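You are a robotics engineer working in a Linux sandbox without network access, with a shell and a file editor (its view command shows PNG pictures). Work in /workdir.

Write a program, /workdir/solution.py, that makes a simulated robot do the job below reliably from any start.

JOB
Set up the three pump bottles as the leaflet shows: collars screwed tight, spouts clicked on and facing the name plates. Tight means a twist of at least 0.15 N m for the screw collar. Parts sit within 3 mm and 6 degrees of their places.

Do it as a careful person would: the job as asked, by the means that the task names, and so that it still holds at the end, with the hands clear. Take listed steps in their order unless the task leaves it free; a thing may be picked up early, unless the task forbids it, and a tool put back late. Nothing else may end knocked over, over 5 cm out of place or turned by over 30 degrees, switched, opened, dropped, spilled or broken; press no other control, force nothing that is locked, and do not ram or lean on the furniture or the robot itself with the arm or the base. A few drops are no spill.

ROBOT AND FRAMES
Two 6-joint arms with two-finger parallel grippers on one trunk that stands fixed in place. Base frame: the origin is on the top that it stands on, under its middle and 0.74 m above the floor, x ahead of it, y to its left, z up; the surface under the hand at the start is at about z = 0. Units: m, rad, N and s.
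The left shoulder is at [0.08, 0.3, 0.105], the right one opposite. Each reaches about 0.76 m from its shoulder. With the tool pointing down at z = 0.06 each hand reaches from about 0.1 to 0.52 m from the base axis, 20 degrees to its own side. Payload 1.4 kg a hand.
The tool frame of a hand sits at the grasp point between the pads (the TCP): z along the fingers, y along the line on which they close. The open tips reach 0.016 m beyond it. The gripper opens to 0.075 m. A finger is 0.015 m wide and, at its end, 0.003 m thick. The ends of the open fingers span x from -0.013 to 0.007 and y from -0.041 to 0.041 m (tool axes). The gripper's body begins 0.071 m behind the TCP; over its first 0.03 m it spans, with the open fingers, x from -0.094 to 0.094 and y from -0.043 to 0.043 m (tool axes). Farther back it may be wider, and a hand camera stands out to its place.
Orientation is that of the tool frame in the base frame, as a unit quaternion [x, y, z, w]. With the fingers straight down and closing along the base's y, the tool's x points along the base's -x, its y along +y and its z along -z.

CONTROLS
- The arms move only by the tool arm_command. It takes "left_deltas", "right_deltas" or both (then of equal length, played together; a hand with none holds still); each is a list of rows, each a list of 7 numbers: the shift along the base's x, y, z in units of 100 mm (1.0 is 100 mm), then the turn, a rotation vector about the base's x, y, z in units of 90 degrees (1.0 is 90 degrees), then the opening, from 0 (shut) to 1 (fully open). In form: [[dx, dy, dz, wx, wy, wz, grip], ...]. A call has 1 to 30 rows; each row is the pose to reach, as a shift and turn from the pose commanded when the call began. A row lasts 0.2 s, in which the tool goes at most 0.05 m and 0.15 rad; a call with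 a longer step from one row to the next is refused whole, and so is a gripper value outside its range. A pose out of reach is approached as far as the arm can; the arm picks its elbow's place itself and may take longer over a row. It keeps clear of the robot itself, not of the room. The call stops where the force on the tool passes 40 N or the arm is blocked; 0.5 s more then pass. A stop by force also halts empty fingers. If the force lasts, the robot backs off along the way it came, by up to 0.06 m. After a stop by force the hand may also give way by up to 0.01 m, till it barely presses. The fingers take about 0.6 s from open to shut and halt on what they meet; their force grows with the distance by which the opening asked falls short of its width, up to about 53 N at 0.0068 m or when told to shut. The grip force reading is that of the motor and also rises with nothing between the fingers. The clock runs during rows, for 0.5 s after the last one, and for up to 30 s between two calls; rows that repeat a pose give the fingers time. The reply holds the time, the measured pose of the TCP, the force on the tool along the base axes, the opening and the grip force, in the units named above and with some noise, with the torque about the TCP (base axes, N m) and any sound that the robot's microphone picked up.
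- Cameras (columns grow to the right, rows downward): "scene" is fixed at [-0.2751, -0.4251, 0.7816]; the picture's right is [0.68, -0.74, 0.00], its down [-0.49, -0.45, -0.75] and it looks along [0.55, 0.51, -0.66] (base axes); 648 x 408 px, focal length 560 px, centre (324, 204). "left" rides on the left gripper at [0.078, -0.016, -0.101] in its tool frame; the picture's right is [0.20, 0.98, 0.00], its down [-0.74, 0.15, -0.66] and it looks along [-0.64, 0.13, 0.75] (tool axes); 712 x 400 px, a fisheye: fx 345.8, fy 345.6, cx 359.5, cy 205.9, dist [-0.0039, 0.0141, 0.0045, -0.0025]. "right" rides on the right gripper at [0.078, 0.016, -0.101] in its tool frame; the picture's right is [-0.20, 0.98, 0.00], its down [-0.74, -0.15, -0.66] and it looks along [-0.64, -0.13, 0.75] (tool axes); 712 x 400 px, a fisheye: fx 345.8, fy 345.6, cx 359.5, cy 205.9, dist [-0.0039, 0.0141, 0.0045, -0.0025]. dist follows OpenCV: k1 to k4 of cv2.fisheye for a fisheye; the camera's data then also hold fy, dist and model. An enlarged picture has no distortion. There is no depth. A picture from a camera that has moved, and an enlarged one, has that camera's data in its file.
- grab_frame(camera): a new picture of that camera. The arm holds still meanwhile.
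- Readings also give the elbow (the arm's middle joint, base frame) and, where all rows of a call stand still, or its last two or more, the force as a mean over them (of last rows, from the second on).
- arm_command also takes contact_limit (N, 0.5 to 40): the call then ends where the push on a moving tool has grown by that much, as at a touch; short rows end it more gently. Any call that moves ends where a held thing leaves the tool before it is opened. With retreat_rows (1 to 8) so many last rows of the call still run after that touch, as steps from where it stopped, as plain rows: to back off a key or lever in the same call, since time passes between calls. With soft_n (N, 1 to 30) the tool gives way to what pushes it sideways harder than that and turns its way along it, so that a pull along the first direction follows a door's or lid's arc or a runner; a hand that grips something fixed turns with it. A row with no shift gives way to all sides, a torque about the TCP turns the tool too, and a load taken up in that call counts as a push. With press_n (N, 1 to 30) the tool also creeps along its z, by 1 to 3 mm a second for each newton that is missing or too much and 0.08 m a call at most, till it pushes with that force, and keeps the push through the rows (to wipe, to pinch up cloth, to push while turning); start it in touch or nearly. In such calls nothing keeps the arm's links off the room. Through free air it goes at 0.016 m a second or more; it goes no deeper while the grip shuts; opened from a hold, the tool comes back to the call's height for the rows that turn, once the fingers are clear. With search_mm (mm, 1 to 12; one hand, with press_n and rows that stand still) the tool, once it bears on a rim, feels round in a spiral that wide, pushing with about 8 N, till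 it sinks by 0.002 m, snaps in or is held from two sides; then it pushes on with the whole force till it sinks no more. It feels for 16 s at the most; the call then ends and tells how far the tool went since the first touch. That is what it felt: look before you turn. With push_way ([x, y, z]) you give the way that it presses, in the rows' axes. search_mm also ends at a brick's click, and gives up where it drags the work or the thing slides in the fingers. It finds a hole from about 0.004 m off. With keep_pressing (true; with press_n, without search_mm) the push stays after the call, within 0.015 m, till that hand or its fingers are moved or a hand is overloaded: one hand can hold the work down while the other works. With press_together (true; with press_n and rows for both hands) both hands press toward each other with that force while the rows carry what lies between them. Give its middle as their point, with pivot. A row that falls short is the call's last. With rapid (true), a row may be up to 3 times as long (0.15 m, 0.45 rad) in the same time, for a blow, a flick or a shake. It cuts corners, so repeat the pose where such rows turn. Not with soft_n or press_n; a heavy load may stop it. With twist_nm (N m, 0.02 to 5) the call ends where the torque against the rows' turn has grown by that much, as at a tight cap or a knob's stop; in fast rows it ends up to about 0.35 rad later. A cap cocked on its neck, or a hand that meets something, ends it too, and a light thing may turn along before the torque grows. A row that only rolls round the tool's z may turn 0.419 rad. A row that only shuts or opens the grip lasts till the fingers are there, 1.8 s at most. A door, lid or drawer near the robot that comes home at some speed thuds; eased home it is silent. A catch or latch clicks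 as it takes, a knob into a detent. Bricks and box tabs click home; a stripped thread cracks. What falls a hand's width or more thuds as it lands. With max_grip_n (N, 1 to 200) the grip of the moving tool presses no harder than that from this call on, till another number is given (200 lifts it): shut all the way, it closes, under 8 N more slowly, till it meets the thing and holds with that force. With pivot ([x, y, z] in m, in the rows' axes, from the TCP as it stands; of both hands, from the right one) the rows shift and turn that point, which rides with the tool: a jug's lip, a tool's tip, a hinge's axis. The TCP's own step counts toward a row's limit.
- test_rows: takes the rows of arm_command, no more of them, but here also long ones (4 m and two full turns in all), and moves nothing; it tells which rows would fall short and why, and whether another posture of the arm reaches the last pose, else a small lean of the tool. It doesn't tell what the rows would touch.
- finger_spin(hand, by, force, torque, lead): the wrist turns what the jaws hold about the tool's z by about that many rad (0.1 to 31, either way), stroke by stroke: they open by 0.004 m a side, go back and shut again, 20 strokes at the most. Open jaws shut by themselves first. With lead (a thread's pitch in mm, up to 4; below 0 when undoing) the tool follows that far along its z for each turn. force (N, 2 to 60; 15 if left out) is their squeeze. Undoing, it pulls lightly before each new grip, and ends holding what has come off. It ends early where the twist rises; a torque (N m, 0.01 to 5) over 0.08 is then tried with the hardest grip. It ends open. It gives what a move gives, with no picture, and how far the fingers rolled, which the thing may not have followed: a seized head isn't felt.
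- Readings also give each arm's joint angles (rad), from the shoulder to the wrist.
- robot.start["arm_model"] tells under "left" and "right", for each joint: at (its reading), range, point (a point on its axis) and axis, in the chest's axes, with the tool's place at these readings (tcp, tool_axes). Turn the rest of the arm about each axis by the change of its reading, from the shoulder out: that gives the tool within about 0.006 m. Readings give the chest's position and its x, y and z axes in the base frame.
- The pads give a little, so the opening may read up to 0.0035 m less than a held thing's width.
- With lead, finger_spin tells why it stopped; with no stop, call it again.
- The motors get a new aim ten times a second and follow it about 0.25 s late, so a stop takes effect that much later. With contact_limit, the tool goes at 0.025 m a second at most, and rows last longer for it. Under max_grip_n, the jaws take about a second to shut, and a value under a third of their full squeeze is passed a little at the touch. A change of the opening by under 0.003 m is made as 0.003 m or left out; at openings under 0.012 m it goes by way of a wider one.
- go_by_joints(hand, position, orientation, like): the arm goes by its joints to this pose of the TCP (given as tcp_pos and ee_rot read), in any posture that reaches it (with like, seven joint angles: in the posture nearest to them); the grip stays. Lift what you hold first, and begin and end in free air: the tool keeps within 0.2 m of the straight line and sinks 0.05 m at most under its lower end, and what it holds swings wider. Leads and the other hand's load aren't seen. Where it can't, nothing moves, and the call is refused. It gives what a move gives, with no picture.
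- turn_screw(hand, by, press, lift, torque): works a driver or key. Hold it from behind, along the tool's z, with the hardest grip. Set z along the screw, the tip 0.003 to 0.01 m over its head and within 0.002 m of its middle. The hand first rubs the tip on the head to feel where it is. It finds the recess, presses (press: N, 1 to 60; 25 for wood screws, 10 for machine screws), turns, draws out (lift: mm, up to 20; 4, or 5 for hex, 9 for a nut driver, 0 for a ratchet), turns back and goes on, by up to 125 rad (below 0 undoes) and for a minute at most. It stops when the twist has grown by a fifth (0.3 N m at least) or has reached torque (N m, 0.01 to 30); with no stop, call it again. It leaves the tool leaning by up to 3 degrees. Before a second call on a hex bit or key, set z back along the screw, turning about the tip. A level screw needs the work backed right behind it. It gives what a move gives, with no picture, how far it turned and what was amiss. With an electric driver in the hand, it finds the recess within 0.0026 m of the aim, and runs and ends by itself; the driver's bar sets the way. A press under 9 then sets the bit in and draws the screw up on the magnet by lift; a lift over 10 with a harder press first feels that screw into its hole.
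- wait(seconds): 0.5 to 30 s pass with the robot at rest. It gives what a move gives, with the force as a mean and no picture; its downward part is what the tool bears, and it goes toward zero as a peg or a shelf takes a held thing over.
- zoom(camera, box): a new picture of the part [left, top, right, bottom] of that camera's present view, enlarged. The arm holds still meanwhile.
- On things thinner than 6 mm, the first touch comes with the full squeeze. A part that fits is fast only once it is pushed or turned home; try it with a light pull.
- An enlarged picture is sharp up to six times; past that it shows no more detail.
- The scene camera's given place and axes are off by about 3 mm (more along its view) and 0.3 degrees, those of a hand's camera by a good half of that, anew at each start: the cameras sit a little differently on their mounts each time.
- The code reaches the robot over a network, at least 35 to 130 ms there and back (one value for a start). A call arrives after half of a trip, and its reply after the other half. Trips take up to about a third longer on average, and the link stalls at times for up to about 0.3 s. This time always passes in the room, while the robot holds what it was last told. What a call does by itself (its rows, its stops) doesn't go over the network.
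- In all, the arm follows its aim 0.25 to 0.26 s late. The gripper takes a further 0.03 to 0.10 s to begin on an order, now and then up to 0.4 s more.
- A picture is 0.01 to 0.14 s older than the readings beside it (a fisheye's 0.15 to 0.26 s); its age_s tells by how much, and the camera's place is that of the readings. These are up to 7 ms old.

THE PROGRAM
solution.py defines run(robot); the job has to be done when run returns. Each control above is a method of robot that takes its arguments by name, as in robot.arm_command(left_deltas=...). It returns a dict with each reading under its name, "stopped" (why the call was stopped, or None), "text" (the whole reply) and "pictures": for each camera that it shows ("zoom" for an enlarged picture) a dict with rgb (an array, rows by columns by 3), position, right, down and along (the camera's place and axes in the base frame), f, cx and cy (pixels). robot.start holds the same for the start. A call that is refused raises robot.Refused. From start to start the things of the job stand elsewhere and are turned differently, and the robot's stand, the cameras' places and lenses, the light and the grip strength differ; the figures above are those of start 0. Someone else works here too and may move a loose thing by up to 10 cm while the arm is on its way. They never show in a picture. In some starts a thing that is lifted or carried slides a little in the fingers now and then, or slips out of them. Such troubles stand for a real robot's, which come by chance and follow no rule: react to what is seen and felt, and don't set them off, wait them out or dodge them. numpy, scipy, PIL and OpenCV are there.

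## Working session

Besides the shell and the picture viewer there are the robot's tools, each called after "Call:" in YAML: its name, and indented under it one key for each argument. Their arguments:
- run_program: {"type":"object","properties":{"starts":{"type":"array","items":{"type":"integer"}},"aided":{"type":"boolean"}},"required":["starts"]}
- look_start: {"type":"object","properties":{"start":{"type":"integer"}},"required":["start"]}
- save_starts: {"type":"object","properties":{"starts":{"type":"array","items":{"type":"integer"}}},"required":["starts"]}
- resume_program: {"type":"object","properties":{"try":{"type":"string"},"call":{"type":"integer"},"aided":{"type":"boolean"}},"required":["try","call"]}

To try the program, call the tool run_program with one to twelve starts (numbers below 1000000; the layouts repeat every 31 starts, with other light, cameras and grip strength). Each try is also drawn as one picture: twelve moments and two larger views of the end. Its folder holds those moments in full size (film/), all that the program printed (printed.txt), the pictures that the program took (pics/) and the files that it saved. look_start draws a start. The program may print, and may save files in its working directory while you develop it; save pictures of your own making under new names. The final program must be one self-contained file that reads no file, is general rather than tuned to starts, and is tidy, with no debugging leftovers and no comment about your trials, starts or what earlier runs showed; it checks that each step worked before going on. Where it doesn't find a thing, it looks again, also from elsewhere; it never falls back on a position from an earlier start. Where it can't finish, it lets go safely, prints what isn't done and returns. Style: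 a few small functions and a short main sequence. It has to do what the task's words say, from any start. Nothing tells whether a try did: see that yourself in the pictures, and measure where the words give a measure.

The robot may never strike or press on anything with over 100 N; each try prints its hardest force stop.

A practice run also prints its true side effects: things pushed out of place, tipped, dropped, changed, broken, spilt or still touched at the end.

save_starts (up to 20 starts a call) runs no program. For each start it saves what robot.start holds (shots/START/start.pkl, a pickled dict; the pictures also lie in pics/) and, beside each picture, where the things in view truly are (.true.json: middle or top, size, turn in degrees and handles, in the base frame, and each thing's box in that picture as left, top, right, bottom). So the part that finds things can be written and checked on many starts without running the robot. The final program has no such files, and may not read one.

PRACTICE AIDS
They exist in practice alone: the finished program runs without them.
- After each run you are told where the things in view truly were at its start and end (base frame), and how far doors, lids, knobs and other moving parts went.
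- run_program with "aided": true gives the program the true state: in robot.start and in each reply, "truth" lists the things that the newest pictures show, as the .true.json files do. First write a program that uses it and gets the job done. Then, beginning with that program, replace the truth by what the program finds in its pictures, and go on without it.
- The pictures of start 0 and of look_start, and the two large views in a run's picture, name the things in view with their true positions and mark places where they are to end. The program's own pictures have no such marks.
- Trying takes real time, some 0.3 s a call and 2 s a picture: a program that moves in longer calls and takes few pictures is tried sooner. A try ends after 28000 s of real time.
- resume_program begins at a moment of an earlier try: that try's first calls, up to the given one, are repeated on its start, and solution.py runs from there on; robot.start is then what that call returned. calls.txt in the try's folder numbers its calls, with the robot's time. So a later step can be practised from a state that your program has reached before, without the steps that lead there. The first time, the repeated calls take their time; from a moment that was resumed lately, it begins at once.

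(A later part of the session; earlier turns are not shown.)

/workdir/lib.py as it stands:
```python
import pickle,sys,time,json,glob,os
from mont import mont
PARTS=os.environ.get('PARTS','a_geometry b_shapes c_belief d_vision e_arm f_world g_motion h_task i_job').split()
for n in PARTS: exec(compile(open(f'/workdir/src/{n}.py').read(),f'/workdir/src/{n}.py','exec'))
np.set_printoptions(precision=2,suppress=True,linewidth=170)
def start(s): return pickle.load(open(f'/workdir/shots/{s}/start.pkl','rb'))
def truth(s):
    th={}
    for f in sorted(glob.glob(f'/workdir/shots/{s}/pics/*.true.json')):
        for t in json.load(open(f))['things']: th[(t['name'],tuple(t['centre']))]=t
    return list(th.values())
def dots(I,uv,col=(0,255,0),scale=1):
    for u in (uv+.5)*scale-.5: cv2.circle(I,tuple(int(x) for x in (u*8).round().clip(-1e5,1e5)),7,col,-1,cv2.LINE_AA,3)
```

```bash
cd /workdir && sed -n 960,1330p solution.py
```

```text
    def take_in(self, reply):
        self.reply = reply
        self.snapped |= 'snap' in reply['text']
        for arm in self.arms:
            arm.read(reply)

    def jump(self, arm):
        """Go to the parking place by the joints, which also makes the commanded pose known."""
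        T = arm.fk(PARKED)
        orientation = Rotation.from_matrix(T[:3, :3]).as_quat().tolist()
        self.take_in(self.ask('go_by_joints', hand=arm.name, position=T[:3, 3].tolist(), orientation=orientation))
        arm.command, arm.adrift = PARKED, False

    def unfold(self):
        """Both hands rise out of their start, open and park."""
        rows = np.c_[np.linspace(.125, 1, 8)[:, None] ** [1, 1, 1, 1, 2, 1] * [0, 0, 1.3, 0, -.4, 0], np.ones(8)].tolist()
        self.take_in(self.ask('arm_command', left_deltas=rows, right_deltas=rows))
        for arm in self.arms:
            self.jump(arm)

    def send(self, arm, commands, **options):
        """Play joint commands, one to a row, with more rows where a step is too long."""
        commands = np.vstack([arm.command, commands])
        for _ in range(4):
            long = np.flatnonzero(arm.strides(commands) > .98)
            commands = np.insert(commands, long + 1, (commands[long] + commands[long + 1]) / 2, 0)
        for part in np.array_split(commands[1:], (len(commands) + 28) // 30):
            start, T = arm.fk(arm.command), arm.fk(part)
            turns = twist(T @ inv(start))[:, 3:] / (90 * DEG)
            rows = np.c_[(T - start)[:, :3, 3] * 10, turns, np.full(len(part), arm.opening / OPEN)].tolist()
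            self.take_in(self.ask('arm_command', **{arm.name + '_deltas': rows}, **options))
            arm.command = part[-1]
            if self.reply['stopped'] or 'out of reach' in self.reply['text']:
                arm.command, arm.adrift = arm.q, True
            if self.reply['stopped']:
                raise Trouble(self.reply['stopped'])
            if "the robot's body" in self.reply['text']:
                arm.refused = np.vstack([arm.refused, part[-1]])
                if norm((T[-1] - arm.read_pose)[:3, 3]) > .012:
                    raise Trouble('too near to the robot itself')

    def drive(self, arm, path, speed=.85, push=0, **options):
        """Make the readings follow a closely spaced path, at one speed or one for each piece.

        Pictures are older than their readings, so the last rows let the arm come to rest."""
        strides, commands = arm.strides(path) / speed, path + arm.lags(path) + arm.give(path, push)
        count = int(strides.sum()) + 3
        pace = np.cumsum(np.minimum(np.arange(count) + 1, count - np.arange(count)).clip(0, 3))
        commands = resampled(commands, strides, pace / pace[-1]).clip(*arm.range.T)
        self.send(arm, np.vstack([commands] + [commands[-1]] * 3), **options)

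    def glide(self, arm, *poses, speed=.4, **options):
        """Bring the tool truly along straight lines through the poses, the first of which is near."""
        tools = line(poses)
        path = arm.joints_for(tools)
        if arm.margin(path).min() < 0:
            raise Trouble('out of reach')
        path = arm.joints_for(tools, arm.lags(np.vstack([np.linspace(arm.q, path[0], 8), path]))[8:])
        self.drive(arm, np.vstack([np.linspace(arm.q, path[0], 8), path]), speed, **options)

    def lift(self, arm, height=BACK):
        """Raise the tool straight up, by that much or as far as the arm can and need."""
        tools = raised(arm.pose(), np.linspace(0, height, 21))
        reachable = np.cumprod((arm.margin(arm.joints_for(tools)) > .5 * DEG) & (tools[:, 2, 3] < ABOVE_ALL)).sum()
        if reachable > 1:
            self.glide(arm, tools[0], tools[reachable - 1], speed=.3)

    def nudge(self, arm, step, rows=3):
        """Turn some joints a little, and leave the others stuck where they are."""
        way, rest, friction = np.sign(step), arm.q + arm.give(arm.q), arm.friction(arm.q)
        lag = arm.command - rest
        lag = np.where(step, way * (way * lag).clip(friction, 1.5 * friction), lag * [1, 1, .4, .4, .4, .4])
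        goal = (rest + step + lag).clip(*arm.range.T)
        self.send(arm, arm.command + np.linspace(0, 1 + 2 / rows, rows + 3)[1:, None].clip(0, 1) * (goal - arm.command))

    def settle(self, arm, goal, tip, tolerance, hover=0):
        """Bring a frame that rides with the tool to an upright goal, or that high over it on the shoulder's arc.

        Each joint that moves stops a little at random, so as few as will do are nudged.  True if none was."""
        for nudges in range(6):
            tools = arm.true_links(arm.q + 1e-5 * np.eye(7, 6, -1), arm.command - arm.q)[-1]
            errors = twist(inv(goal) @ tools @ tip)
            arc = (errors[2] - errors[0]) / (errors[2, 2] - errors[0, 2]) * [1, 1, 0, 1, 1, 1]
            errors = (errors - errors[:, 2:3] * arc - [0, 0, hover, 0, 0, 0]) / tolerance
            J = (errors[1:] - errors[0]).T / 1e-5 * np.array(list(itertools.product([0, 1], repeat=6)))[:, None]
            steps = -np.linalg.pinv(J) @ errors[0] * J.any(1)
            left = ((errors[0] + (J @ steps[..., None])[..., 0]) ** 2).sum(1) + ((J * SCATTER) ** 2).sum((1, 2))
            left += 2 * J.any((1, 2)) + (steps ** 2).sum(1) / (2 * DEG) ** 2
            best = np.where(arm.margin(arm.q + steps) > 0, left, np.inf).argmin()
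            if best == 0:
                break
            self.nudge(arm, steps[best])
        return nudges == 0

    def sink(self, arm, depth):
        """Lower the tool with the shoulder alone, which keeps it on a known arc."""
        self.nudge(arm, -depth / arm.jacobian(arm.q)[2, 1] * np.eye(6)[1], 6)

    def relax(self, arm):
        """Stop pressing on anything."""
        command = arm.q + arm.lags(arm.q[None])[0] + arm.give(arm.q)
        if norm(command - arm.command) > .5 * DEG:
            self.send(arm, np.linspace(arm.command, command, 5)[1:])

    def press(self, arm, push):
        """Push down with that force."""
        goal = arm.q + arm.give(arm.q, push)
        self.send(arm, arm.command + np.linspace(0, 1.5, 7)[1:, None].clip(0, 1) * (goal - arm.command))

    def grip(self, arm, opening, force=60):
        self.relax(arm)
        arm.opening = opening
        self.send(arm, arm.command[None], max_grip_n=force)

    def obstacles(self, arm, *without):
        limbs = self.arms[arm is self.arms[0]].balls(PARKED, OPEN)[:40]
        return self.solids(arm.held, *without) + [(pose(ball[:3]), ball[[3, 3, 3, 3]]) for ball in limbs]

    def crowding(self, arm, q, width, solids, room, load=()):
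        """For each posture, how far things intrude on the room wanted around the arm, and the least gap.

        Also how far the hand is outside the berth that the robot keeps from its own body."""
        balls = arm.balls(q, width, load)
        own, moving, hand = balls[..., None, :7:2, :], balls[..., 5:, :], balls[..., 17:, :]
        gap = np.minimum(gaps(moving, solids), moving[..., 2] - moving[..., 3])
        to_own = (norm(hand[..., None, :3] - own[..., :3], axis=-1) - own[..., 3]).min(-1) - hand[..., 3]
        gap[..., 12:] = np.minimum(gap[..., 12:], to_own)
        size = moving[..., 3].clip(0, .02)
        return ((np.maximum(1 - gap / (room + size), 0) ** 2).sum(-1), (gap - .2 * size).min(-1),
                np.minimum(to_own, gaps(hand, self.body)).min(-1) - BERTH)

    def park(self, arm):
        if arm.adrift:
            self.pass_to(arm, PARKED + [.1, .1, 0, 0, 0, 0])
            self.jump(arm)
        elif norm(arm.q - PARKED) > .2:
            self.pass_to(arm, PARKED)

    def travel(self, arm, goal):
        """Go to a posture, with the other arm parked."""
        self.park(self.arms[arm is self.arms[0]])
        if arm.adrift:
            self.park(arm)
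        self.pass_to(arm, goal)

    def pass_to(self, arm, goal):
        """Follow the best route to a posture.  A fast arm cuts corners, so it slows down where there is little room."""
        path, gap = self.route(arm, goal)
        self.drive(arm, path, (minimum_filter1d(gap[1:], 7).repeat(3) / .045).clip(.22, .5 if arm.held else .85))
        if norm((arm.fk(goal) - arm.read_pose)[:3, 3]) > .025 and not arm.adrift:
            raise Trouble('something is in the way')

    def judge(self, arm, paths, lengths):
        """For each path: its cost, how much room it lacks, and the least gap around the arm at every third point.

        The gap is to widen soon after the start and to narrow late.  What is carried is best kept low and upright."""
        load = [placed(arm.held.seen_from(arm)(), arm.held.shape.balls)] if arm.held else []
        crowd, gap, berth = self.crowding(arm, paths[:, ::3], max(arm.width, arm.opening), self.obstacles(arm), .018, load)
        tools = arm.fk(paths[:, ::3])
        wanted = [gap[:, [end]] + .4 * norm((tools - tools[:, [end]])[..., :3, 3], axis=-1) for end in (0, -1)]
        lack = (np.min(wanted, 0).clip(None, ROOM) - gap).max(1) + 3 * np.maximum(.01 - berth, 0).mean(1)
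        costs = lengths * (1 + 2 * crowd.mean(1)) + 400 * lack + 1000 * np.maximum(.003 - gap.min(1), 0)
        if arm.held:
            places = tools @ arm.held.seen_from(arm)()
            costs += (25 * places[..., 2, 3] + 4 * norm(places[..., :2, 2], axis=-1)).mean(1)
        return costs, lack, gap

    def route(self, arm, goal):
        """The best of many paths to a posture, each by way of two others, and the gaps along it."""
        lifts = np.array(list(itertools.product([0, .1, .25, .5], repeat=2)))[..., None]
        arches, options = np.array([arm.q, goal]) + np.vstack([lifts * [0, -1, 0, k, 0, 0] for k in (0, 1)]), []
        for spread in 0, .2, .1, .05, .35, .2, .1, .05, .5, .2, .1, .05:
            centres = [options[0][4]] * 16 if 0 < spread < .3 else arches
            vias = self.rng.normal(centres, spread).clip(*(arm.range + [.03, -.03]).T)
            routes = [np.array([arm.q, *pair, goal]) for pair in vias]
            lengths = norm(np.diff(routes, axis=1) * [1.5, 1.5, 1.5, 1, 1, .7], axis=2)
            paths = np.array([resampled(*both, np.linspace(0, 1, 91)) for both in zip(routes, lengths)])
            options = sorted([*options, *zip(*self.judge(arm, paths, lengths.sum(1)), paths, vias)], key=lambda option: option[0])
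            _, lack, gap, path, _ = options[0]
            if lack < .003 and (spread == .05 or not (spread or arm.held)):
                break
        if gap.min() < min(gap[0], 0) - .004:
            raise Trouble('no clear way')
        return path, gap

    def view(self, arms, points, used=()):
        """Send one of the arms to where its camera sees the points best, away from used views.  Returns that arm."""
        options = []
        for arm in arms:
            low = .22 if self.home is not None and self.lost()[:1] in ([self.tray], [self.rack]) else .16
            reach, swing, height, roll, tilt = self.rng.uniform([.1, -2, low, -1.5, -.3], [.5, 2, .3, 1.5, .7], (3000, 5)).T
            q = arm.ik(at(*arm.points[0, :2], yaw=swing) @ at(reach, 0, height) @ pointing(roll, tilt))
            q, lens = q[arm.margin(q) > .1], self.lenses[arm.name]
            views = inv(arm.true_links(q, 0)[-1] @ arm.camera.rest)
            spots = apply(views, thinned(points, 200))
            worth = np.minimum(1, .35 / norm(spots, axis=-1)) ** 2 * (abs(lens.project(spots) - [356, 160]) < [290, 130]).all(-1)
            for view in used:
                worth *= np.minimum(1, norm((views @ inv(view))[:, None, :3, 3], axis=-1) / .2) ** 2
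            ranked = np.argsort(-worth.sum(1))[:120]
            ranked = ranked[self.crowding(arm, q[ranked], OPEN, self.obstacles(arm), .02)[1] > .04]
            for k in ranked[:30]:
                lens.block(views[k], self.solids(), arm.balls(q[k], OPEN))
                options.append(((worth[k] * lens.sees(spots[k])).sum(), arm, q[k]))
        if not options:
            raise Trouble('no free place to look from')
        _, arm, q = max(options, key=lambda option: option[0])
        self.travel(arm, q)
        return arm

    def ease(self, arm, thing, tools, rise, least=0):
        """The cost of gripping or releasing the thing at each tool pose; infinite where the arm can't."""
        q = arm.joints_for(raised(tools[..., None, :, :], np.array([0, .2, .5, 1]) * max(rise, BACK)))
        margin, costs = arm.margin(q).min(-1), np.full(tools.shape[:-2], np.inf)
        good = (margin > 3 * DEG) & (abs(q[..., :1, :] - arm.refused).max(-1) > .1).all(-1)
        if good.any():
            solids, sight = self.obstacles(arm, thing), np.linspace(.3, 1, 8)[:, None] * np.r_[arm.camera.rest[:3, 3], 0]
            crowd, gap, berth = self.crowding(arm, q[good], thing.shape.gape, solids, .006)
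            tilt, reach = np.arccos(-tools[good, 2, 2].clip(-1, 1)), norm(tools[good, :2, 3] - arm.points[0, :2], axis=-1)
            costs[good] = np.where(gap.min(-1) > least, .3 * crowd.sum(-1) + 2 * tilt ** 2 + 4 * reach ** 2
                                   + 2 * np.maximum(1 - margin[good] / .25, 0) ** 2
                                   + 3 * np.maximum(1 - berth.min(-1) / .01, 0) ** 2
                                   + 4 * (gaps(placed(tools[good], sight), solids).min(-1) < .005), np.inf)
        return costs


# ---------------------------------------------------------------- handling parts

class Seat(collections.namedtuple('Seat', 'parent rest clear gates')):
    """Where a part belongs on its parent, and the height over that at which it is well clear.

    Each gate is the height of a rim that it has to pass, how deep it then sinks, and its play there."""

    def pose(self, height=0):
        return raised(self.parent.pose() @ self.rest if self.parent else self.rest, height)

    def height(self, thing):
        return (thing.pose() - self.pose())[2, 3]


SPIRAL = .7 * np.sqrt(np.r_[0, :14]) * np.exp(2.4j * np.arange(15))
PITCH, SCREWED, THREAD = .003 / (2 * np.pi), .0928, 4 * np.pi


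class Worker(Mover):
    origin = target = None

    def survey(self):
        """Find everything, and let each arm learn its errors from views of the tray."""
        self.search(self.things[:3])
        for arm, thing in itertools.product(self.arms, (self.tray, self.rack)):
            self.look(self.view([arm], thing.halo()))
        self.search(self.things)

    def search(self, wanted):
        """Look from ever new places until none of these things is lost, or keeps failing to show."""
        unseen = []
        for _ in range(14):
            for thing in self.known():
                if thing.misses > 2 and thing.parent is None:
                    self.verify(thing)
            if all(thing.known() for thing in wanted):
                return
            if len(unseen) < 8:
                unseen = lattice(self.region(), .015, .01)
                unseen = unseen[gaps(np.c_[unseen, unseen[:, 2]], self.solids()) > .005]
                picture = self.look()
            else:
                picture = self.look(self.view(self.arms, unseen))
            self.discover(picture)
            unseen = unseen[~self.covered(picture, unseen)]
            for thing in [thing for thing in self.lost() if not thing.sought.upright][:1]:
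                for merit, T in self.traces(picture, thing, self.region())[:1]:
                    if merit > .55:
                        self.examine(thing, apply(T, thing.shape.middle[None])[0])
        if not all(thing.known() for thing in wanted):
            raise Trouble(f'found no {self.lost()[0].name}')

    def examine(self, thing, point, reach=.06):
        """Find out if and how a fallen thing lies near the point, which takes views from three sides.

        A guess that is upside down has its top out of sight, so it has to agree the better."""
        shots, guesses = [], []
        for k in range(3):
            arm = self.view(self.arms, point + (reach - .02) * FACES, [view for _, view in shots])
            self.look(arm)
            picture = self.shoot(arm, point, reach + .04)
            shots.append((picture, inv(picture.pose())))
            guesses += [(k, T) for _, T in self.traces(picture, thing, point[:2] + [[-reach], [reach]])[:6]]
        results = [self.reconcile(shots[k:] + shots[:k], thing.sought, T) for k, T in guesses]
        merit, T = max(results + [(0, np.eye(4))], key=lambda result: result[0] + .08 * result[1][2, 2])
        if merit > (.7 if thing.tints else .6):
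            thing.put(None, T, doubt(2, 2, 2, 2))
            self.measure(picture, thing)

    def turn_costs(self, arm, seat):
        """The cost of putting the held thing on the seat, for each way that it may be turned there."""
        thing = arm.held
        return self.ease(arm, thing, seat.pose() @ thing.shape.turns @ inv(thing.seen_from(arm)()), seat.clear, -.003)

    def plan(self, thing, seat, start=None):
        """The least cost of taking the thing to the seat, from its place or another, with the arm and the grasp."""
        shape = thing.shape
        if start is None and thing.parent in self.arms:
            return self.turn_costs(thing.parent, seat).min(), thing.parent, None
        ends = ((thing if start is None else start).pose() @ shape.lean, shape.rise), (seat.pose(), seat.clear)
        grasps = shape.grasps[:len(TILTS)] if is_upright(ends[0][0]) else shape.grasps
        here, there = (np.array([self.ease(arm, thing, T @ grasps, rise) for arm in self.arms]) for T, rise in ends)
        total = here + (there.min(-1, keepdims=True) if shape.symmetric else there)
        total += .5 * np.array([norm(arm.q - PARKED) < .2 for arm in self.arms])[:, None, None]
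        k, *grasp = np.unravel_index(total.argmin(), total.shape)
        return total.min(), self.arms[k], grasps[tuple(grasp)]

    def spare_seats(self, thing):
        """Some free places for the thing: a plate or pump stands in the rack, the rest on the table.

        What has fallen over may also be laid down."""
        shape, spots = thing.shape, lattice(self.home[:2, 3] + [[-.2, -.25], [.12, .25]], .02, .02)
        spots = self.rng.permutation(spots[gaps(np.c_[spots, np.full(len(spots), .07)], self.solids(thing)) > 0])
        places = [at(x, y, 0, self.rng.uniform(0, 2 * np.pi)) for x, y, _ in spots[:80]]
        seats = [Seat(None, place, .02, []) for place in places]
        if shape in (PLATE, PUMP):
            seats = ([Seat(self.rack, slot, .025, [(.01, .006, .001)]) for slot in RACK_SLOTS] if shape is PLATE else
                     [Seat(self.rack, hole, .103, [(.088, .007, .004)]) for hole in RACK_HOLES])
            taken = [other.pose() for other in self.known() if other.parent is self.rack and other is not thing]
            seats = [seat for seat in seats if all(norm((T - seat.pose())[:2, 3]) > .03 for T in taken)]
        if not is_upright(thing.pose()):
            seats += [Seat(None, place @ shape.tipped(0, 90 * DEG), .02, []) for place in places]
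        if not seats:
            raise Trouble(f'no free place for the {thing.name}')
        return seats

    def stopover(self, thing, seat):
        """A place where the thing can be taken up anew, in a way that suits the seat, or else stands."""
        def cost(spare):
            there = self.plan(thing, spare)[0]
            return there if np.isinf(there) else there + min(self.plan(thing, seat, spare)[0], 60 - 20 * is_upright(spare.rest))
        return min(self.spare_seats(thing), key=cost)

    def make_room(self, thing):
        """Set the loose part that is nearest to the thing aside, far from it."""
        loose = [other for other in self.known() if other.parent is None and other is not thing and isinstance(other.shape, Part)]
        near = [other for other in loose if norm(other.middle() - thing.middle()) < .13]
        if not near:
            raise Trouble(f'the {thing.name} is out of reach')
        other = min(near, key=lambda other: gaps(placed(raised(thing.pose(), .02), thing.shape.balls), other.solids()).min())
        self.move(other, min(self.spare_seats(other), key=lambda seat: (
            self.plan(other, seat)[0] + 20 * (norm(seat.pose()[:3, 3] - thing.middle()) < .18))))

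    def regrasp(self, thing, seat):
        """Make it easier to take the thing to the seat."""
        spare = self.stopover(thing, seat)
        if np.isinf(self.plan(thing, spare)[0]):
            self.make_room(thing)
        else:
            self.move(thing, spare)

    def spot(self, arm, thing, slack=None):
        """Measure the thing with the arm's camera, or the scene's.  False if its place shows without it."""
        verdicts, slack = [], slack if slack is not None else NUDGED if thing.parent else PUSHED
        for point in None, thing.middle():
            verdicts.append(self.look(arm, point, slacks={thing: slack}).found[thing])
            if verdicts[-1]:
                return True
        return False not in verdicts

    def inspect(self, arm, thing, slack=None):
        if not self.spot(arm, thing, slack):
            raise Trouble(f'the {thing.name} is not where it was', thing)

    def verify(self, thing):
```

```bash
cd /workdir && sed -n 1330,1700p solution.py; cat replay.py | head -60
```

```text
    def verify(self, thing):
        """Look for a missing thing from a good place.  What isn't there, it or what bears it, is lost."""
        arm = self.view([arm for arm in self.arms if arm.held] or self.arms, thing.halo())
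        for suspect in thing.base(), thing:
            there, suspect.misses = self.spot(arm, suspect), 0
            if not there:
                return self.lose(suspect)

    def approach(self, arm, thing, grasp):
        """Bring the open fingers around the thing, from above and along its sides."""
        across, arm.opening = (thing.pose() @ grasp)[:3, 1], thing.shape.gape
        back = BACK * unit([0, 0, 1] - across * (0 if is_upright(thing.pose(), 3) else across[2]))
        self.travel(arm, arm.joints_for(pose(back) @ thing.pose() @ grasp))
        self.inspect(arm, thing)
        self.look(arm, thing.middle())
        self.glide(arm, arm.pose(), pose(.7 * back) @ thing.pose() @ grasp, thing.pose() @ grasp, speed=.25)

    def clasp(self, arm, thing, grasp, force):
        """Centre the fingers on the thing and shut them."""
        shape = thing.shape
        for _ in range(3):
            self.inspect(arm, thing)
            goal = pose((thing.pose() @ shape.centre)[:3, 3])
            if self.settle(arm, goal, inv(thing.pose() @ grasp) @ goal, doubt(.8, .7, 1, 5 if shape.round else 1.5)):
                break
        self.grip(arm, 0, force)
        if abs(arm.width - shape.width + .001) > .004:
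            raise Trouble(f'no hold on the {thing.name}')

    def hold(self, arm, thing, grasp):
        """From now on the thing rides with the hand, which has centred and squared it."""
        shape, arm.held = thing.shape, thing
        thing.attach(arm, doubt(1, .5, 1, 2))
        self.belief.fade(thing.block, shape.seen, doubt(tilt=.1))
        square = shape.centre @ at(yaw=np.arctan2(-grasp[0, 1], grasp[1, 1]))
        self.belief.pin(lambda X: inv(square) @ grasp @ thing.seen_from(arm)(X) @ square,
                        np.array([1, .3 * MM, 1, (2.5 if shape is PLATE else .4) * DEG, 1, .5 * DEG if shape is BOTTLE else 1]))

    def pick(self, arm, thing, grasp):
        self.approach(arm, thing, thing.shape.lean @ grasp)
        self.clasp(arm, thing, thing.shape.lean @ grasp, thing.shape.force)
        self.hold(arm, thing, grasp)
        self.lift(arm, thing.shape.rise)

    def check_hold(self, arm, jolt=1):
        """Measure how the held thing sits in the fingers, where its foot may have shifted by some mm."""
        thing = arm.held
        thing.loosen(jolt * thing.shape.seen * doubt(.3, .3, min(2, .06 / thing.shape.centre[2, 3]), .5))
        if self.look(arm, thing.middle()).found[thing] is False or arm.width < thing.shape.width - .005:
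            raise Trouble(f'the {thing.name} has slipped')

    def aim(self, arm, seat, height):
        """The tool pose that holds the thing at that height over its seat."""
        return seat.pose(height) @ inv(arm.held.seen_from(arm)())

    def carry(self, arm, seat):
        """Take the held thing over its seat, turned as suits the arm best.  Returns the seat so turned."""
        thing = arm.held
        self.check_hold(arm)
        costs = self.turn_costs(arm, seat)
        if np.isinf(costs.min()):
            raise Trouble('out of reach')
        seat = seat._replace(rest=seat.rest @ thing.shape.turns[costs.argmin()])
        self.travel(arm, arm.joints_for(self.aim(arm, seat, seat.clear)))
        found = self.look(arm).found
        if seat.parent and not found[seat.parent.base()]:
            self.inspect(None, seat.parent.base())
        self.check_hold(arm)
        return seat

    def line_up(self, arm, seat, rim, tolerance, offset):
        """Hold the thing just over the rim, off its middle by the offset x + iy."""
        self.glide(arm, arm.pose(), self.aim(arm, seat, rim + .006), speed=.2)
        shift = at(offset.real, offset.imag)
        self.look(None, seat.pose(rim)[:3, 3], .06)
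        for _ in range(3):
            self.check_hold(arm, .15)
            if self.settle(arm, shift @ seat.pose(rim), arm.held.seen_from(arm)(), tolerance, .004):
                break

    def enter(self, arm, seat, rim, depth, play):
        """Let the held thing sink that deep past the rim, trying all around if it is blocked."""
        tolerance = doubt(play / MM / 3, 1.5, 1, 5 if arm.held.shape.round else 1)
        for offset in SPIRAL * play * np.exp(2j * np.pi * self.rng.random()):
            self.line_up(arm, seat, rim, tolerance, offset)
            for _ in range(2):
                if seat.height(arm.held) > rim - .7 * depth:
                    self.sink(arm, seat.height(arm.held) - rim + depth)
            self.check_hold(arm)
            if seat.height(arm.held) < rim - depth / 2:
                return
            arm.held.loosen(doubt(tilt=.7))
            for bearer in filter(None, (seat.parent, seat.parent.parent)):
                bearer.loosen(doubt(.5))
            self.belief.fade(arm.wobble, 1, 2 * WOBBLE)
        raise Trouble(f'the {arm.held.name} does not go in')

    def lower(self, arm, seat):
        """Let the held thing down on its seat."""
        for push in 0, 0, 2, 5, 8:
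            height = seat.height(arm.held)
            if height < .002:
                return
            self.glide(arm, arm.pose(), self.aim(arm, seat, max(height - .04, 0)), speed=.2, push=push)
            self.check_hold(arm)
        if seat.height(arm.held) > .007:
            raise Trouble(f'the {arm.held.name} does not go down')

    def release(self, arm, seat, allowed=.0025):
        """Let go, back off, and see that the thing is down on its seat, which then holds it upright."""
        thing, arm.held = arm.held, None
        thing.put(seat.parent, seat.rest, SEATED)
        self.grip(arm, thing.shape.gape - .003)
        self.lift(arm)
        self.inspect(arm, thing, SLID)
        if is_upright(seat.rest):
            if seat.height(thing) > allowed:
                raise Trouble(f'the {thing.name} does not sit right')
            if seat.height(thing) < -.002 or not is_upright(thing.pose(), 2):
                thing.put(seat.parent, seat.rest, SEATED)

    def click(self, arm, seat):
        """Press the spout ever harder till it snaps.  It is let go in any case, as lifting it might lift the bottle."""
        with contextlib.suppress(Trouble):
            for push in range(10, 40, 5):
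                if not self.snapped:
                    self.press(arm, push)
        try:
            self.release(arm, seat, .0008)
        except Trouble:
            if not self.snapped:
                raise

    def move(self, thing, seat):
        """Take the thing to the seat."""
        if thing.parent not in self.arms:
            cost, arm, grasp = self.plan(thing, seat)
            if np.isinf(cost):
                raise Trouble(f'the {thing.name} is out of reach')
            self.origin = Seat(thing.parent, thing.rest, 0, [])
            self.pick(arm, thing, grasp)
        arm, self.target, self.snapped = thing.parent, seat, False
        seat = self.carry(arm, seat)
        for gate in seat.gates:
            self.enter(arm, seat, *gate)
        if thing.shape is SPOUT and seat.parent:
            return self.click(arm, seat)
        self.lower(arm, seat)
        self.release(arm, seat)

    def longest_stroke(self, collar):
        """The arm that can turn the collar farthest in one go, its first grasp and the angle."""
        circles = COLLAR.centre @ pointing(np.arange(270, -270, -10) * DEG, TILTS[4:9, None]) @ at(z=-.007)
        strokes = [(arm, run[2:-1]) for arm in self.arms for circle in circles
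                   for run in np.split(circle, np.flatnonzero(np.isinf(self.ease(arm, collar, collar.pose() @ circle, 0))))]
        arm, grasps = max(strokes, key=lambda stroke: len(stroke[1]))
        if len(grasps) < 5:
            raise Trouble('the collar is out of reach')
        return arm, grasps[0], min(len(grasps) - 1, 17) * 10 * DEG

    def wind(self, arm, collar, span):
        """Turn the gripped collar clockwise by up to that angle.  Returns the angle, and whether it got tight.

        The last of the thread goes in small steps, after each of which the twist is read.  The joints' friction
        shows in it, so it has to pass the twist wanted by far, or by less for several steps."""
        axis, start = collar.pose(), arm.pose()
        free, angle, excess = (collar.rest[2, 3] - SCREWED) / PITCH - 20 * DEG, 0, 0
        for _ in range(16):
            goal = min(span, max(angle + 5 * DEG, free))
            angles = np.linspace(angle, goal, 2 + int((goal - angle) / .2))
            tools = axis @ at(z=-PITCH * angles, yaw=-angles) @ inv(axis) @ start
            try:
                self.glide(arm, *tools, speed=.9, push=4, twist_nm=.2 if len(angles) > 2 else 1)
            except Trouble as stop:
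                if 'torque grew' not in str(stop):
                    raise
                free = 0
            angle = -heading(arm.pose() @ inv(start))
            excess = max(0, excess + self.reply[arm.name + '_ft_torque'][2] - .25)
            if excess > .12 or goal == span:
                break
        return angle, excess > .12

    def stroke(self, arm, collar, grasp, span):
        """Grip the collar, turn it, let go and swing back.  True once it is tight."""
        self.clasp(arm, collar, grasp, 60)
        angle, tight = self.wind(arm, collar, span)
        self.grip(arm, COLLAR.gape)
        collar.rest = raised(collar.rest, -PITCH * angle)
        collar.loosen(doubt(0, .4))
        collar.parent.loosen(doubt(.5, 0, 0, 1.5))
        self.tray.loosen(doubt(.5, 0, 0, .3))
        self.glide(arm, arm.pose(), *collar.pose() @ at(yaw=np.linspace(-angle, 0, 2 + int(abs(angle) / .2))) @ grasp, speed=.9)
        return tight

    def screw(self, collar, bottle):
        """Turn the collar until it is tight and seen to be down."""
        if collar.parent is not bottle:
            collar.put(bottle, at(z=SCREWED + PITCH * THREAD), doubt(.2, .5, .3))
        arm, grasp, span = self.longest_stroke(collar)
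        self.approach(arm, collar, grasp)
        for _ in range(int(THREAD / span) + 4):
            if self.stroke(arm, collar, grasp, span):
                self.inspect(arm, collar)
                if collar.seen_from(bottle)()[2, 3] < SCREWED + .0015:
                    return self.lift(arm)
        raise Trouble('the collar does not get tight')


# ---------------------------------------------------------------- the job

class Job(Worker):
    def __init__(self, robot):
        super().__init__(robot)
        self.seated, self.tight, self.redone = {}, [], collections.Counter()

    def seat(self, shape, colour):
        y = POCKETS[colour] * MM
        if shape is BOTTLE:
            return Seat(self.tray, at(.014, y, .008), .041, [(.0257, .008, .002)])
        if shape is PLATE:
            return Seat(self.tray, at(-.037, y, .022), .027, [(.0117, .006, .001)])
        if shape is PUMP:
            return Seat(self.seated[BOTTLE, colour], at(z=.016), .103, [(.088, .007, .004)])
        pump = self.seated[PUMP, colour]
        if shape is COLLAR:
            return Seat(pump, at(z=.083), .056, [(.026, .008, .003), (.007, .006, .001)])
        return Seat(pump, at(z=.114, yaw=heading(self.tray.seen_from(pump)()) + np.pi), .025, [(.01, .008, .001)])

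    def open_pairs(self, things):
        """Each of the things that isn't seated, with the colour of each free seat that it may take."""
        shape = things[0].shape
        pairs = zip(self.by_colour(things), POCKETS) if shape in (BOTTLE, PLATE) else itertools.product(things, POCKETS)
        return [(thing, colour) for thing, colour in pairs
                if thing not in self.seated.values() and (shape, colour) not in self.seated]

    def install(self, things):
        """Seat the one of the things that is easiest to seat, and return the colour of its seat."""
        self.search(self.things)
        shape = things[0].shape

        def cost(pair):
            return self.plan(pair[0], self.seat(shape, pair[1]))[0]
        pairs = self.open_pairs(things)
        astray = [(thing, colour) for thing, colour in pairs if thing.parent not in (None, self.rack) or thing.sought is not shape]
        thing, colour = min(astray or pairs, key=cost)
        for k in range(3):
            if np.isinf(cost((thing, colour))) or (k == 0 and shape is SPOUT and thing.parent in self.arms):
                self.regrasp(thing, self.seat(shape, colour))
        self.move(thing, self.seat(shape, colour))
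        if shape is PLATE and self.lean(thing, self.seat(shape, colour)) > (1.6 + .15 * self.redone[colour]) * MM:
            self.redone[colour] += 1
            raise Trouble('the name plate leans')
        self.seated[shape, colour] = thing
        return colour

    def lean(self, plate, seat):
        """How far the plate's top is off its slot's middle.  The right arm may hide it from the scene camera."""
        plate.put(self.tray, seat.rest, np.array([1.5 * MM, .7 * MM, .2 * MM, .2 * DEG, 4 * DEG, DEG]))
        verdicts = []
        for posture in SWUNG_OUT, PARKED:
            self.travel(self.arms[1], posture)
            verdicts.append(self.look(None, plate.middle(), .06).found[plate])
        x, y, _ = (inv(seat.pose()) @ plate.pose() @ at(z=.032))[:3, 3]
        plate.put(self.tray, seat.rest @ pose((0, y, .006), (0, x / .026, 0)) @ at(z=-.006), doubt(.5, .3, .3, 1))
        if False in verdicts and True not in verdicts:
            raise Trouble('the name plate is not in its slot', plate)
        return abs(x)

    def recover(self, missing):
        """Get the hands into free air, measure the seated parts anew, and find out about what went missing."""
        for thing in self.seated.values():
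            thing.put(thing.parent, thing.rest, SEATED)
        for arm in self.arms:
            thing = arm.held
            if thing and arm.width > thing.shape.width - .005:
                self.relax(arm)
                self.lift(arm, thing.shape.rise)
            elif norm(arm.q - PARKED) > .2:
                if thing:
                    arm.held = None
                    self.lose(thing)
                self.grip(arm, min(max(arm.opening, arm.width + .012), OPEN))
                self.lift(arm)
                if thing:
                    return self.retrace(thing, np.r_[arm.pose()[:2, 3], .02])
        if missing and missing.known():
            self.verify(missing)

    def retrace(self, thing, below):
        """See if a dropped thing fell back to where it came from, onto the seat that it was bound for, or below."""
        for seat in filter(None, (self.origin, self.target)):
            thing.put(seat.parent, seat.rest, LOOSE)
            if self.look(self.view(self.arms, thing.halo()), thing.middle()).found[thing]:
                return
        self.lose(thing)
        if not thing.sought.upright:
            self.examine(thing, below, .12)

    def insist(self, step, *arguments):
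        """Do the step, and begin it anew after a trouble."""
        last = None
        for arm in self.arms:
            arm.refused = arm.refused[:0]
        for _ in range(8):
            try:
                if last:
                    self.recover(last.missing)
                return step(*arguments)
            except Trouble as trouble:
                print('Trouble:', trouble)
                last = trouble
        raise last

    def tighten(self, colour):
        self.search(self.things)
        self.screw(self.seated[COLLAR, colour], self.seated[BOTTLE, colour])
        self.tight.append(colour)

    def assemble(self, things):
        for _ in POCKETS:
            colour = self.insist(self.install, things)
            if things is self.collars:
                self.insist(self.tighten, colour)

    def withdraw(self):
        """Set down what is still held, and park."""
        for arm in self.arms:
            if arm.held:
                self.move(arm.held, min(self.spare_seats(arm.held), key=lambda seat: self.plan(arm.held, seat)[0]))
        for arm in self.arms:
            self.park(arm)

    def let_go(self):
        """The last resort: lower what is held till it touches, and open the hand."""
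        for arm in self.arms:
            if arm.held:
                with contextlib.suppress(Trouble):
                    self.glide(arm, arm.pose(), raised(arm.pose(), -arm.held.pose()[2, 3]), speed=.2, contact_limit=20)
                with contextlib.suppress(Trouble):
                    self.grip(arm, arm.held.shape.gape)
                    self.lift(arm)

    def report(self):
        undone = [f'{things[0].name} ({colour})' for things in self.kinds for colour in POCKETS
                  if (things[0].shape, colour) not in self.seated]
        undone += [f'tightening ({colour})' for colour in POCKETS if colour not in self.tight]
        print('Not done: ' + ', '.join(undone) if undone else 'The three pump bottles are set up.')


def run(robot):
    job = Job(robot)
    try:
        job.discover(job.shoot())
        job.unfold()
        job.insist(job.survey)
        for things in job.kinds:
            job.assemble(things)
    except Trouble as trouble:
        print('Giving up:', trouble)
    try:
        job.insist(job.withdraw)
    except Trouble:
        job.let_go()
    job.report()
"""replay of a run's log: from replay import *; w = replayed('029_start0', 67)"""
import pickle, glob, json, os, sys
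from lib import *
exec(compile(open('/workdir/dev.py').read(), '/workdir/dev.py', 'exec'))
def watchdog(s=0): pass
from PIL import Image
class Tape:
    Refused = RuntimeError
    def __init__(s, run, n):
        d = f'/workdir/runs/{run}'; s.L = {e[0]: e for e in pickle.load(open(d + '/log.pkl', 'rb'))}; s.n = n
        pics = [f for f in sorted(glob.glob(d + '/pics/*.png'), key=lambda f: int(os.path.basename(f).split('_')[0])) if not os.path.basename(f).startswith('000')]
        calls = [k for k, e in s.L.items() if e[1] in ('zoom', 'grab_frame')]
        s.pics = dict(zip(calls[::-1], pics[::-1])); s.start = None
    def picture(s, n):
        f = s.pics[n]; d = json.load(open(f[:-3] + 'json')); d['rgb'] = np.array(Image.open(f).convert('RGB')); return d
    def __getattr__(s, name):
        def call(**k):
            s.n += 1; _, was, k0, r = s.L[s.n]; assert was == name, (s.n, was, name)
            r = dict(r, text='')
            if name in ('zoom', 'grab_frame'): r['pictures'] = {'zoom' if name == 'zoom' else k['camera']: s.picture(s.n)}
            return r
        return call
def replayed(run, n, ck=None):
    os.makedirs('/tmp/rp', exist_ok=True); os.chdir('/tmp/rp')
    cks = sorted(int(os.path.basename(f)[3:-4]) for f in glob.glob(f'/workdir/runs/{run}/ck_*.pkl')); ck = ck or max([c for c in cks if c <= n] or cks[:1])
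    return Dev.load(Tape(run, n), f'/workdir/runs/{run}/ck_{ck}.pkl', n)
```

```bash
cd /workdir && sed -n 1,200p dev.py | cut -c1-200; head -c 2500 runs/051_start140/printed.txt
```

```text
# ---- dev harness
import pickle, time, traceback, os, faulthandler, sys
T_BEGIN = time.time()
def watchdog(seconds=150):
    sys.stdout.flush(); faulthandler.dump_traceback_later(seconds, exit=True, file=sys.__stderr__)
    if time.time() - T_BEGIN > 5400: raise SystemExit('dev time limit')
np.set_printoptions(precision=2, suppress=True, linewidth=200)
U6 = np.array([MM] * 3 + [DEG] * 3)
class Spy:
    first, log, twists = True, [], []
    def __init__(s, robot): s.r, s.start, s.Refused, s.n, s.truth, s.t = robot, robot.start, robot.Refused, 0, [], 0
    def __getattr__(s, name):
        def call(**k):
            watchdog(1500 if s.first else 300); s.first = False; s.n += 1; r = getattr(s.r, name)(**k); watchdog(); s.t = r.get('time', s.t)
            if r.get('pictures') and 'truth' in r: s.truth = r['truth']
            if 'twist_nm' in k: h = 'left' if 'left_deltas' in k else 'right'; s.twisted = r[h + '_ft_torque'][2], r[h + '_gripper_force']; s.twists.append(s.twisted[0])
            s.log.append((s.n, name, k, {a: b for a, b in r.items() if a not in ('pictures', 'text')}))
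            extra = [l for l in r['text'].split('\n') if not l.startswith(('time', 'stops so far', 'left_', 'right_', 'chest', 'left joints allow', 'right joints allow'))]
            if extra and name not in ('zoom', 'grab_frame'): print(f'   [{s.n} {name}]', ' | '.join(extra)[:400])
            return r
        return call
_init = Trouble.__init__
def _trace(s, *a): Trouble.where = [f'{f.name}:{f.lineno}' for f in traceback.extract_stack()][-9:-1:2]; _init(s, *a)
Trouble.__init__ = _trace; Trouble.where = None
class Dev(Job):
    notes = []
    def say(s, *a):
        print(f'{s.robot.n:4d} {s.robot.t:6.1f}', *[(x / U6).round(1) if isinstance(x, np.ndarray) and x.shape == (6,) else x for x in a])
    def note(s, picture, thing, T, J, slack, fit):
        if fit: s.notes.append((thing, fit, slack is not None))
    def look(s, arm=None, point=None, radius=.07, slacks={}):
        s.notes.clear(); T0 = arm.pose() if arm else None
        held = arm and arm.held; H0 = held and held.seen_from(arm)() @ held.shape.centre
        p = super().look(arm, point, radius, slacks)
        if held:
            d = twist(inv(H0) @ held.seen_from(arm)() @ held.shape.centre)
            if norm(d[:3]) > .003 or norm(d[3:]) > 4 * DEG: s.say('  SLID', held.name, d, s.truly(held))
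        print(f'{s.robot.n:4d}   look', arm.name[0] if arm else 's', 'w' if point is None else 'z', (twist(inv(T0) @ arm.pose()) / U6).round(1) if arm else '',
              ' '.join(f"{'~' * wide}{t.name[:2]}{f.agreement*100:.0f}{'' if p.found.get(t) else '?' if p.found.get(t) is None else '!'}" for t, f, wide in s.notes))
        s.overlay(p); return p
    def overlay(s, p):
        I = p.data['rgb'][..., ::-1].copy()
        for th in (p.arm.fingers if p.arm else []) + s.known():
            T = inv(p.pose()) @ th.pose()
            if not p.inside(apply(T, th.shape.edges[::7, :3])).any(): continue
            s.block_view(p, th); E, _ = p.visible(th.shape, T, 150)
            for u in (p.outline(E, T)[0] if len(E) else []): cv2.circle(I, tuple(int(x) for x in (u * 8).round()), 6, (0, 255, 0), -1, cv2.LINE_AA, 3)
        cv2.imwrite(f'o{s.robot.n:04d}.jpg', I)
    def identify(s, arm, point):
        n = len(s.lost()); before = s.lost(); super().identify(arm, point)
        s.say('identify', (point / MM).round(), [t.name for t in before if t.rest is not None])
    def pick(s, arm, thing, g):
        s.say('PICK', thing.name, (thing.pose()[:3, 3] / MM).round(), arm.name, 'tilt', round(np.arccos(-g[2, 2].clip(-1, 1)) / DEG), 'cpu', round(time.process_time()))
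        super().pick(arm, thing, g)
    def clasp(s, arm, thing, grasp, force):
        try: super().clasp(arm, thing, grasp, force)
        finally: s.say('  clasp', twist(inv(thing.pose() @ grasp) @ arm.pose()), f'w {arm.width / MM:.1f}')
    def line_up(s, arm, seat, rim, tolerance, offset):
        super().line_up(arm, seat, rim, tolerance, offset); s.say('  lined', np.array([offset.real, offset.imag]).round(4) / MM, twist(inv(seat.pose(rim)) @ arm.held.pose()), s.truly(arm.held))
    def enter(s, arm, seat, rim, depth, play):
        try: super().enter(arm, seat, rim, depth, play)
        finally: s.say('  entered', twist(inv(seat.pose(rim)) @ arm.held.pose()), s.truly(arm.held))
    def lower(s, arm, seat):
        try: super().lower(arm, seat)
        finally: s.say('  lowered', twist(inv(seat.pose()) @ arm.held.pose()), s.felt(arm))
    def press(s, arm, push):
        super().press(arm, push); s.say('  press', push, s.felt(arm))
    def release(s, arm, seat, *a):
        thing = arm.held
        try: super().release(arm, seat, *a)
        finally:
            if thing.known(): s.say('  SITS', thing.name, twist(inv(seat.pose()) @ thing.pose()), s.truly(thing))
    def stroke(s, arm, collar, grasp, span):
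        s.robot.twists = []; t = super().stroke(arm, collar, grasp, span)
        s.say('  stroke', arm.name[0], round(span / DEG), t, 'Tz', np.array(s.robot.twists), f'left {(collar.rest[2, 3] - SCREWED) / PITCH / DEG:.0f} gap {(collar.seen_from(collar.parent)()[2, 3] - SC
    def truly(s, th):
        c = th.middle()
        ts = [t for t in s.robot.truth if th.name.split()[-1] in t['name']]
        if not ts: return ''
        t = min(ts, key=lambda t: norm(np.array(t['centre']) - c))
        return f"| TRUE {(np.array(t['centre']) / MM).round()} foot {t['foot_top_z'][0] * 1e3:.0f} yaw {t['yaw']:.0f} tilt {t['tilt']} est {(c / MM).round()[:2]}"
    def insist(s, step, *a):
        s.say('STEP', step.__name__); r = super().insist(step, *a); s.save(str(s.robot.n)); return r
    def recover(s, missing):
        s.say('  RECOVER', Trouble.where); s.odd(); super().recover(missing)
    def lean(s, plate, seat):
        r = super().lean(plate, seat); s.say('  LEAN', round(r / MM, 1), twist(inv(seat.rest) @ plate.rest), s.truly(plate)); return r
    def retrace(s, thing, below):
        super().retrace(thing, below); s.say('  RETRACED', thing.name, thing.known()); s.odd()
    def verify(s, thing):
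        s.say('  VERIFY', thing.name, thing.misses, s.truly(thing)); super().verify(thing); s.say('  VERIFIED', thing.known())
    def route(s, arm, goal):
        t = time.process_time(); path, gap = super().route(arm, goal); lack = s.judge(arm, path[None], 1)[1][0]
        if lack > .005: s.say('  TIGHT ROUTE', round(lack / MM), f'{time.process_time() - t:.1f}s', ' '.join(f'{g / MM:.0f}' for g in gap.clip(-.009, .099)))
        return path, gap
    def report(s):
        super().report(); s.finish()
    def odd(s):
        for t in s.robot.truth:
            ths = [th for th in s.known() if th.name.split()[-1].replace('tray', 'caddy') == t['name'].split()[-1] and th is not s.leaflet and th is not s.rack]
            if not ths: continue
            c = np.array(t['centre']); d = min(norm(th.middle()[:2] - c[:2]) for th in ths)
            if d > (.025 if 'spout' in t['name'] else .008) or t['tilt'] > 12: print('       ODD', t['name'], (c / MM).round(), f"foot {t['foot_top_z'][0] * 1e3:.0f} yaw {t['yaw']:.0f} tilt {t['tilt']
    def compare(s, names=''):
        for t in s.robot.truth:
            c = np.array(t['centre'])
            th = min(s.known(), key=lambda th: norm(th.pose()[:2, 3] - c[:2]) + .05 * (th.name.split()[-1] not in t['name']))
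            if th.name.split()[-1] in t['name'] and names in t['name'] and (c[2] > .03 or names not in ('spout', 'collar')): print('      true', t['name'], (c / MM).round(), t['foot_top_z'], 'yaw', t[
    def save(s, name):
        r, s.robot = s.robot, None; frames = [None] + s.things + s.arms
        st = dict(home=s.home, seated={(next(i for i, t in enumerate(s.things) if t.shape is k[0]), k[1]): s.things.index(v) for k, v in s.seated.items()}, tight=s.tight, start=r.start, x=s.belief.x, 
                  things=[(next(i for i, f in enumerate(frames) if f is t.parent), t.rest, t.tints) for t in s.things],
                  arms=[(a.q, a.command, a.adrift, a.opening, a.width, a.read_pose, next(i for i, f in enumerate(frames) if f is a.held), [f.rest for f in a.fingers]) for a in s.arms])
        s.robot = r; pickle.dump(st, open(f'ck_{name}.pkl', 'wb')); s.say('CHECKPOINT', name)
    @classmethod
    def load(cls, robot, path, n=0):
        st = pickle.load(open(path, 'rb')); spy = Spy(robot); spy.start = st['start']; spy.n = n; s = cls(spy); frames = [None] + s.things + s.arms
        s.belief.x, s.belief.P = st['x'], st['P']
        for k, w in st['white'].items(): s.lenses[k].white = w
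        for t, (i, rest, tints) in zip(s.things, st['things']): t.parent, t.rest, t.tints = frames[i], rest, tints
        for a, (a.q, a.command, a.adrift, a.opening, a.width, a.read_pose, i, fr) in zip(s.arms, st['arms']):
            a.held = frames[i]
            for f, r in zip(a.fingers, fr): f.rest = r
        s.home, s.tight = st.get('home', s.tray.pose()), st.get('tight', [])
        s.seated = {(s.things[i].shape, c): s.things[v] for (i, c), v in st['seated'].items()}; return s
    def felt(s, arm):
        r = s.reply; w = np.r_[r.get(arm.name + '_mean force', r[arm.name + '_ft_force']), r[arm.name + '_ft_torque']]
        return f"lag {((arm.command - arm.q) / DEG).round(1)} F {w[:3].round()} w {arm.width / MM:.1f}"
    def finish(s):
        s.robot.grab_frame(camera='scene'); pickle.dump(s.robot.log, open('log.pkl', 'wb'))
        for t in s.robot.truth:
            if any(k in t['name'] for k in ('bottle', 'pump', 'collar', 'plate')): print('FINAL', t['name'], (np.array(t['centre']) / MM).round(), f"foot {t['foot_top_z'][0] * 1e3:.0f} yaw {t['yaw']:.
        s.say('END', 'cpu', round(time.process_time()), 'real', round(time.time() - T_BEGIN))
_rec = World.reconcile
def _reconcile(shots, shape, T):
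    m, T2 = _rec(shots, shape, T); Dev.recs.append((m, T2, shape)); return m, T2
Dev.recs = []; Dev.reconcile = staticmethod(_reconcile)
def _examine(s, thing, point, *a):
    s.recs.clear(); s.say('EXAMINE', thing.name, (point / MM).round()); Job_.examine(s, thing, point, *a)
    for m, T, sh in sorted(s.recs, key=lambda r: -r[0])[:4]: print(f'      merit {m:.2f} centre', (apply(T, np.array([[0, 0, .052 if sh.width > .04 else .062]]))[0] / MM).round(), 'tilt', round(np.arc
    if thing.known(): s.say('  FOUND', s.truly(thing))
def _stopover(s, thing, seat):
    t = time.process_time(); r = Job_.stopover(s, thing, seat); s.say('STOPOVER', twist(r.pose()), 'cost', round(s.plan(thing, r)[0], 1), round(s.plan(thing, seat, r)[0], 1), 'cpu', round(time.process
Job_ = Dev.__mro__[1]; Dev.examine, Dev.stopover = _examine, _stopover
def _pass(s, arm, goal):
    try: Job_.pass_to(s, arm, goal)
    finally:
        e = norm((arm.fk(goal) - arm.read_pose)[:3, 3])
        if e > .012: s.say('  ARRIVED OFF', round(e / MM), arm.name)
Dev.pass_to = _pass
   2    0.0 identify [463. -20.  60.] ['bottle']
   3    0.0 identify [ 320. -111.   60.] ['bottle']
   4    0.0 identify [273. 369.  60.] []
   5    0.0 identify [129. -11.  60.] ['collar']
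   6    0.0 identify [199. 101.  60.] ['collar']
   7    0.0 identify [429. 109.  10.] ['collar']
   8    0.0 identify [158. 129.  16.] ['spout']
   9    0.0 identify [494. 153.  16.] []
  10    0.0 identify [252. -31.  16.] ['spout']
  11    0.0 identify [507. -42.  16.] []
  12    0.0 identify [ 519. -282.   16.] []
  15   30.2 STEP survey
  17   look l w [-0.8 -0.1  3.2 -1.5 -0.9  2.4] tr86 fi90 fi99 tr99 ra80 ~ra80 ra80 bo83 bo85 pu89 co78 co89 sp75 na91 na87 na98
  19   look l w [ 0.8 -0.7 -1.4  0.4 -0.5 -0.1] tr81 fi90 fi97 tr97 ra89 bo90 bo91 pu79 pu82 pu79 co79 co85 co40? sp69 na92 na67 na94
  22   look r w [ 1.1  7.8 -1.4 -1.6 -1.4  0.1] tr82 fi98 fi88 tr93 ra95 bo89 bo92 pu69 pu78 pu63 co75 co92 co94 sp48? sp87 na77 na92 na92
  24   look r w [-0.9 -0.9  0.3  0.1 -0.2 -0.1] tr84 fi91 fi88 tr94 ra92 pu79 pu67 co91 co93 sp85 na79 na85 na72
  25   look s w  tr95 ra84 ~ra85 ra84 bo100 bo97 pu70 pu67 pu67 co72 co72 sp74 sp79 na83
  26   56.2 identify [271. 366.  60.] []
  27   56.2 identify [129. -13.  60.] []
  28   56.2 identify [198.  98.  60.] []
  29   56.2 identify [335. 205.  16.] []
  30   56.2 identify [232. 144.  16.] []
  31   56.2 identify [ 197. -231.   16.] []
  32   56.2 identify [418. -59.  16.] []
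  35   look l w [-1.  -0.1  0.3  0.1 -0.  -0. ] tr87 fi89 fi99 tr99 ra84 ~ra86 ra84 bo68 bo98 pu79 pu88 co81 co95 co99 sp80 na85 na85 na98
  36   83.7 identify [ 201. -212.   60.] []
  37   83.7 identify [ 509. -112.   60.] []
  38   83.7 identify [ 195. -182.   60.] []
  39   83.7 identify [509. -82.  60.] []
  40   83.7 identify [446. -77.  60.] []
  41   83.7 identify [498. 155.  16.] ['spout']
  44   look r w [ 0.6 -1.1 -1.4  0.1 -0.1  0.4] tr85 fi88 fi89 tr100 ra93 bo88 pu80 pu57 co89 co92 co88 sp64 sp80 na94 na80 na74
  46   look r w [0.1 0.2 1.  0.1 0.2 0. ] tr85 fi99 fi85 tr98 ra92 bo97 bo99 pu77 pu73 pu76 co90 co83 sp64 sp86 na87 na92 na94
  47  122.3 identify [ 495. -138.   60.] []
  48  122.3 identify [287. 336.  60.] []
  49  122.3 identify [ 419. -126.   60.] []
  51   look r w [ 0.4  0.3 -0.7  0.   0.1 -0.1] tr82 fi95 fi89 tr99 ra95 pu82 pu51 pu61 co89 sp65 na87 na74 na89
  52  134.0 identify [273. 355.  60.] []
  53  134.0 identify [275. 303.  60.] []
  56   look l w [-0.7 -0.1 -0.1  0.2  0.5 -0. ] tr91? fi90 fi99 ra96 pu88 pu92 pu84 na100 
```

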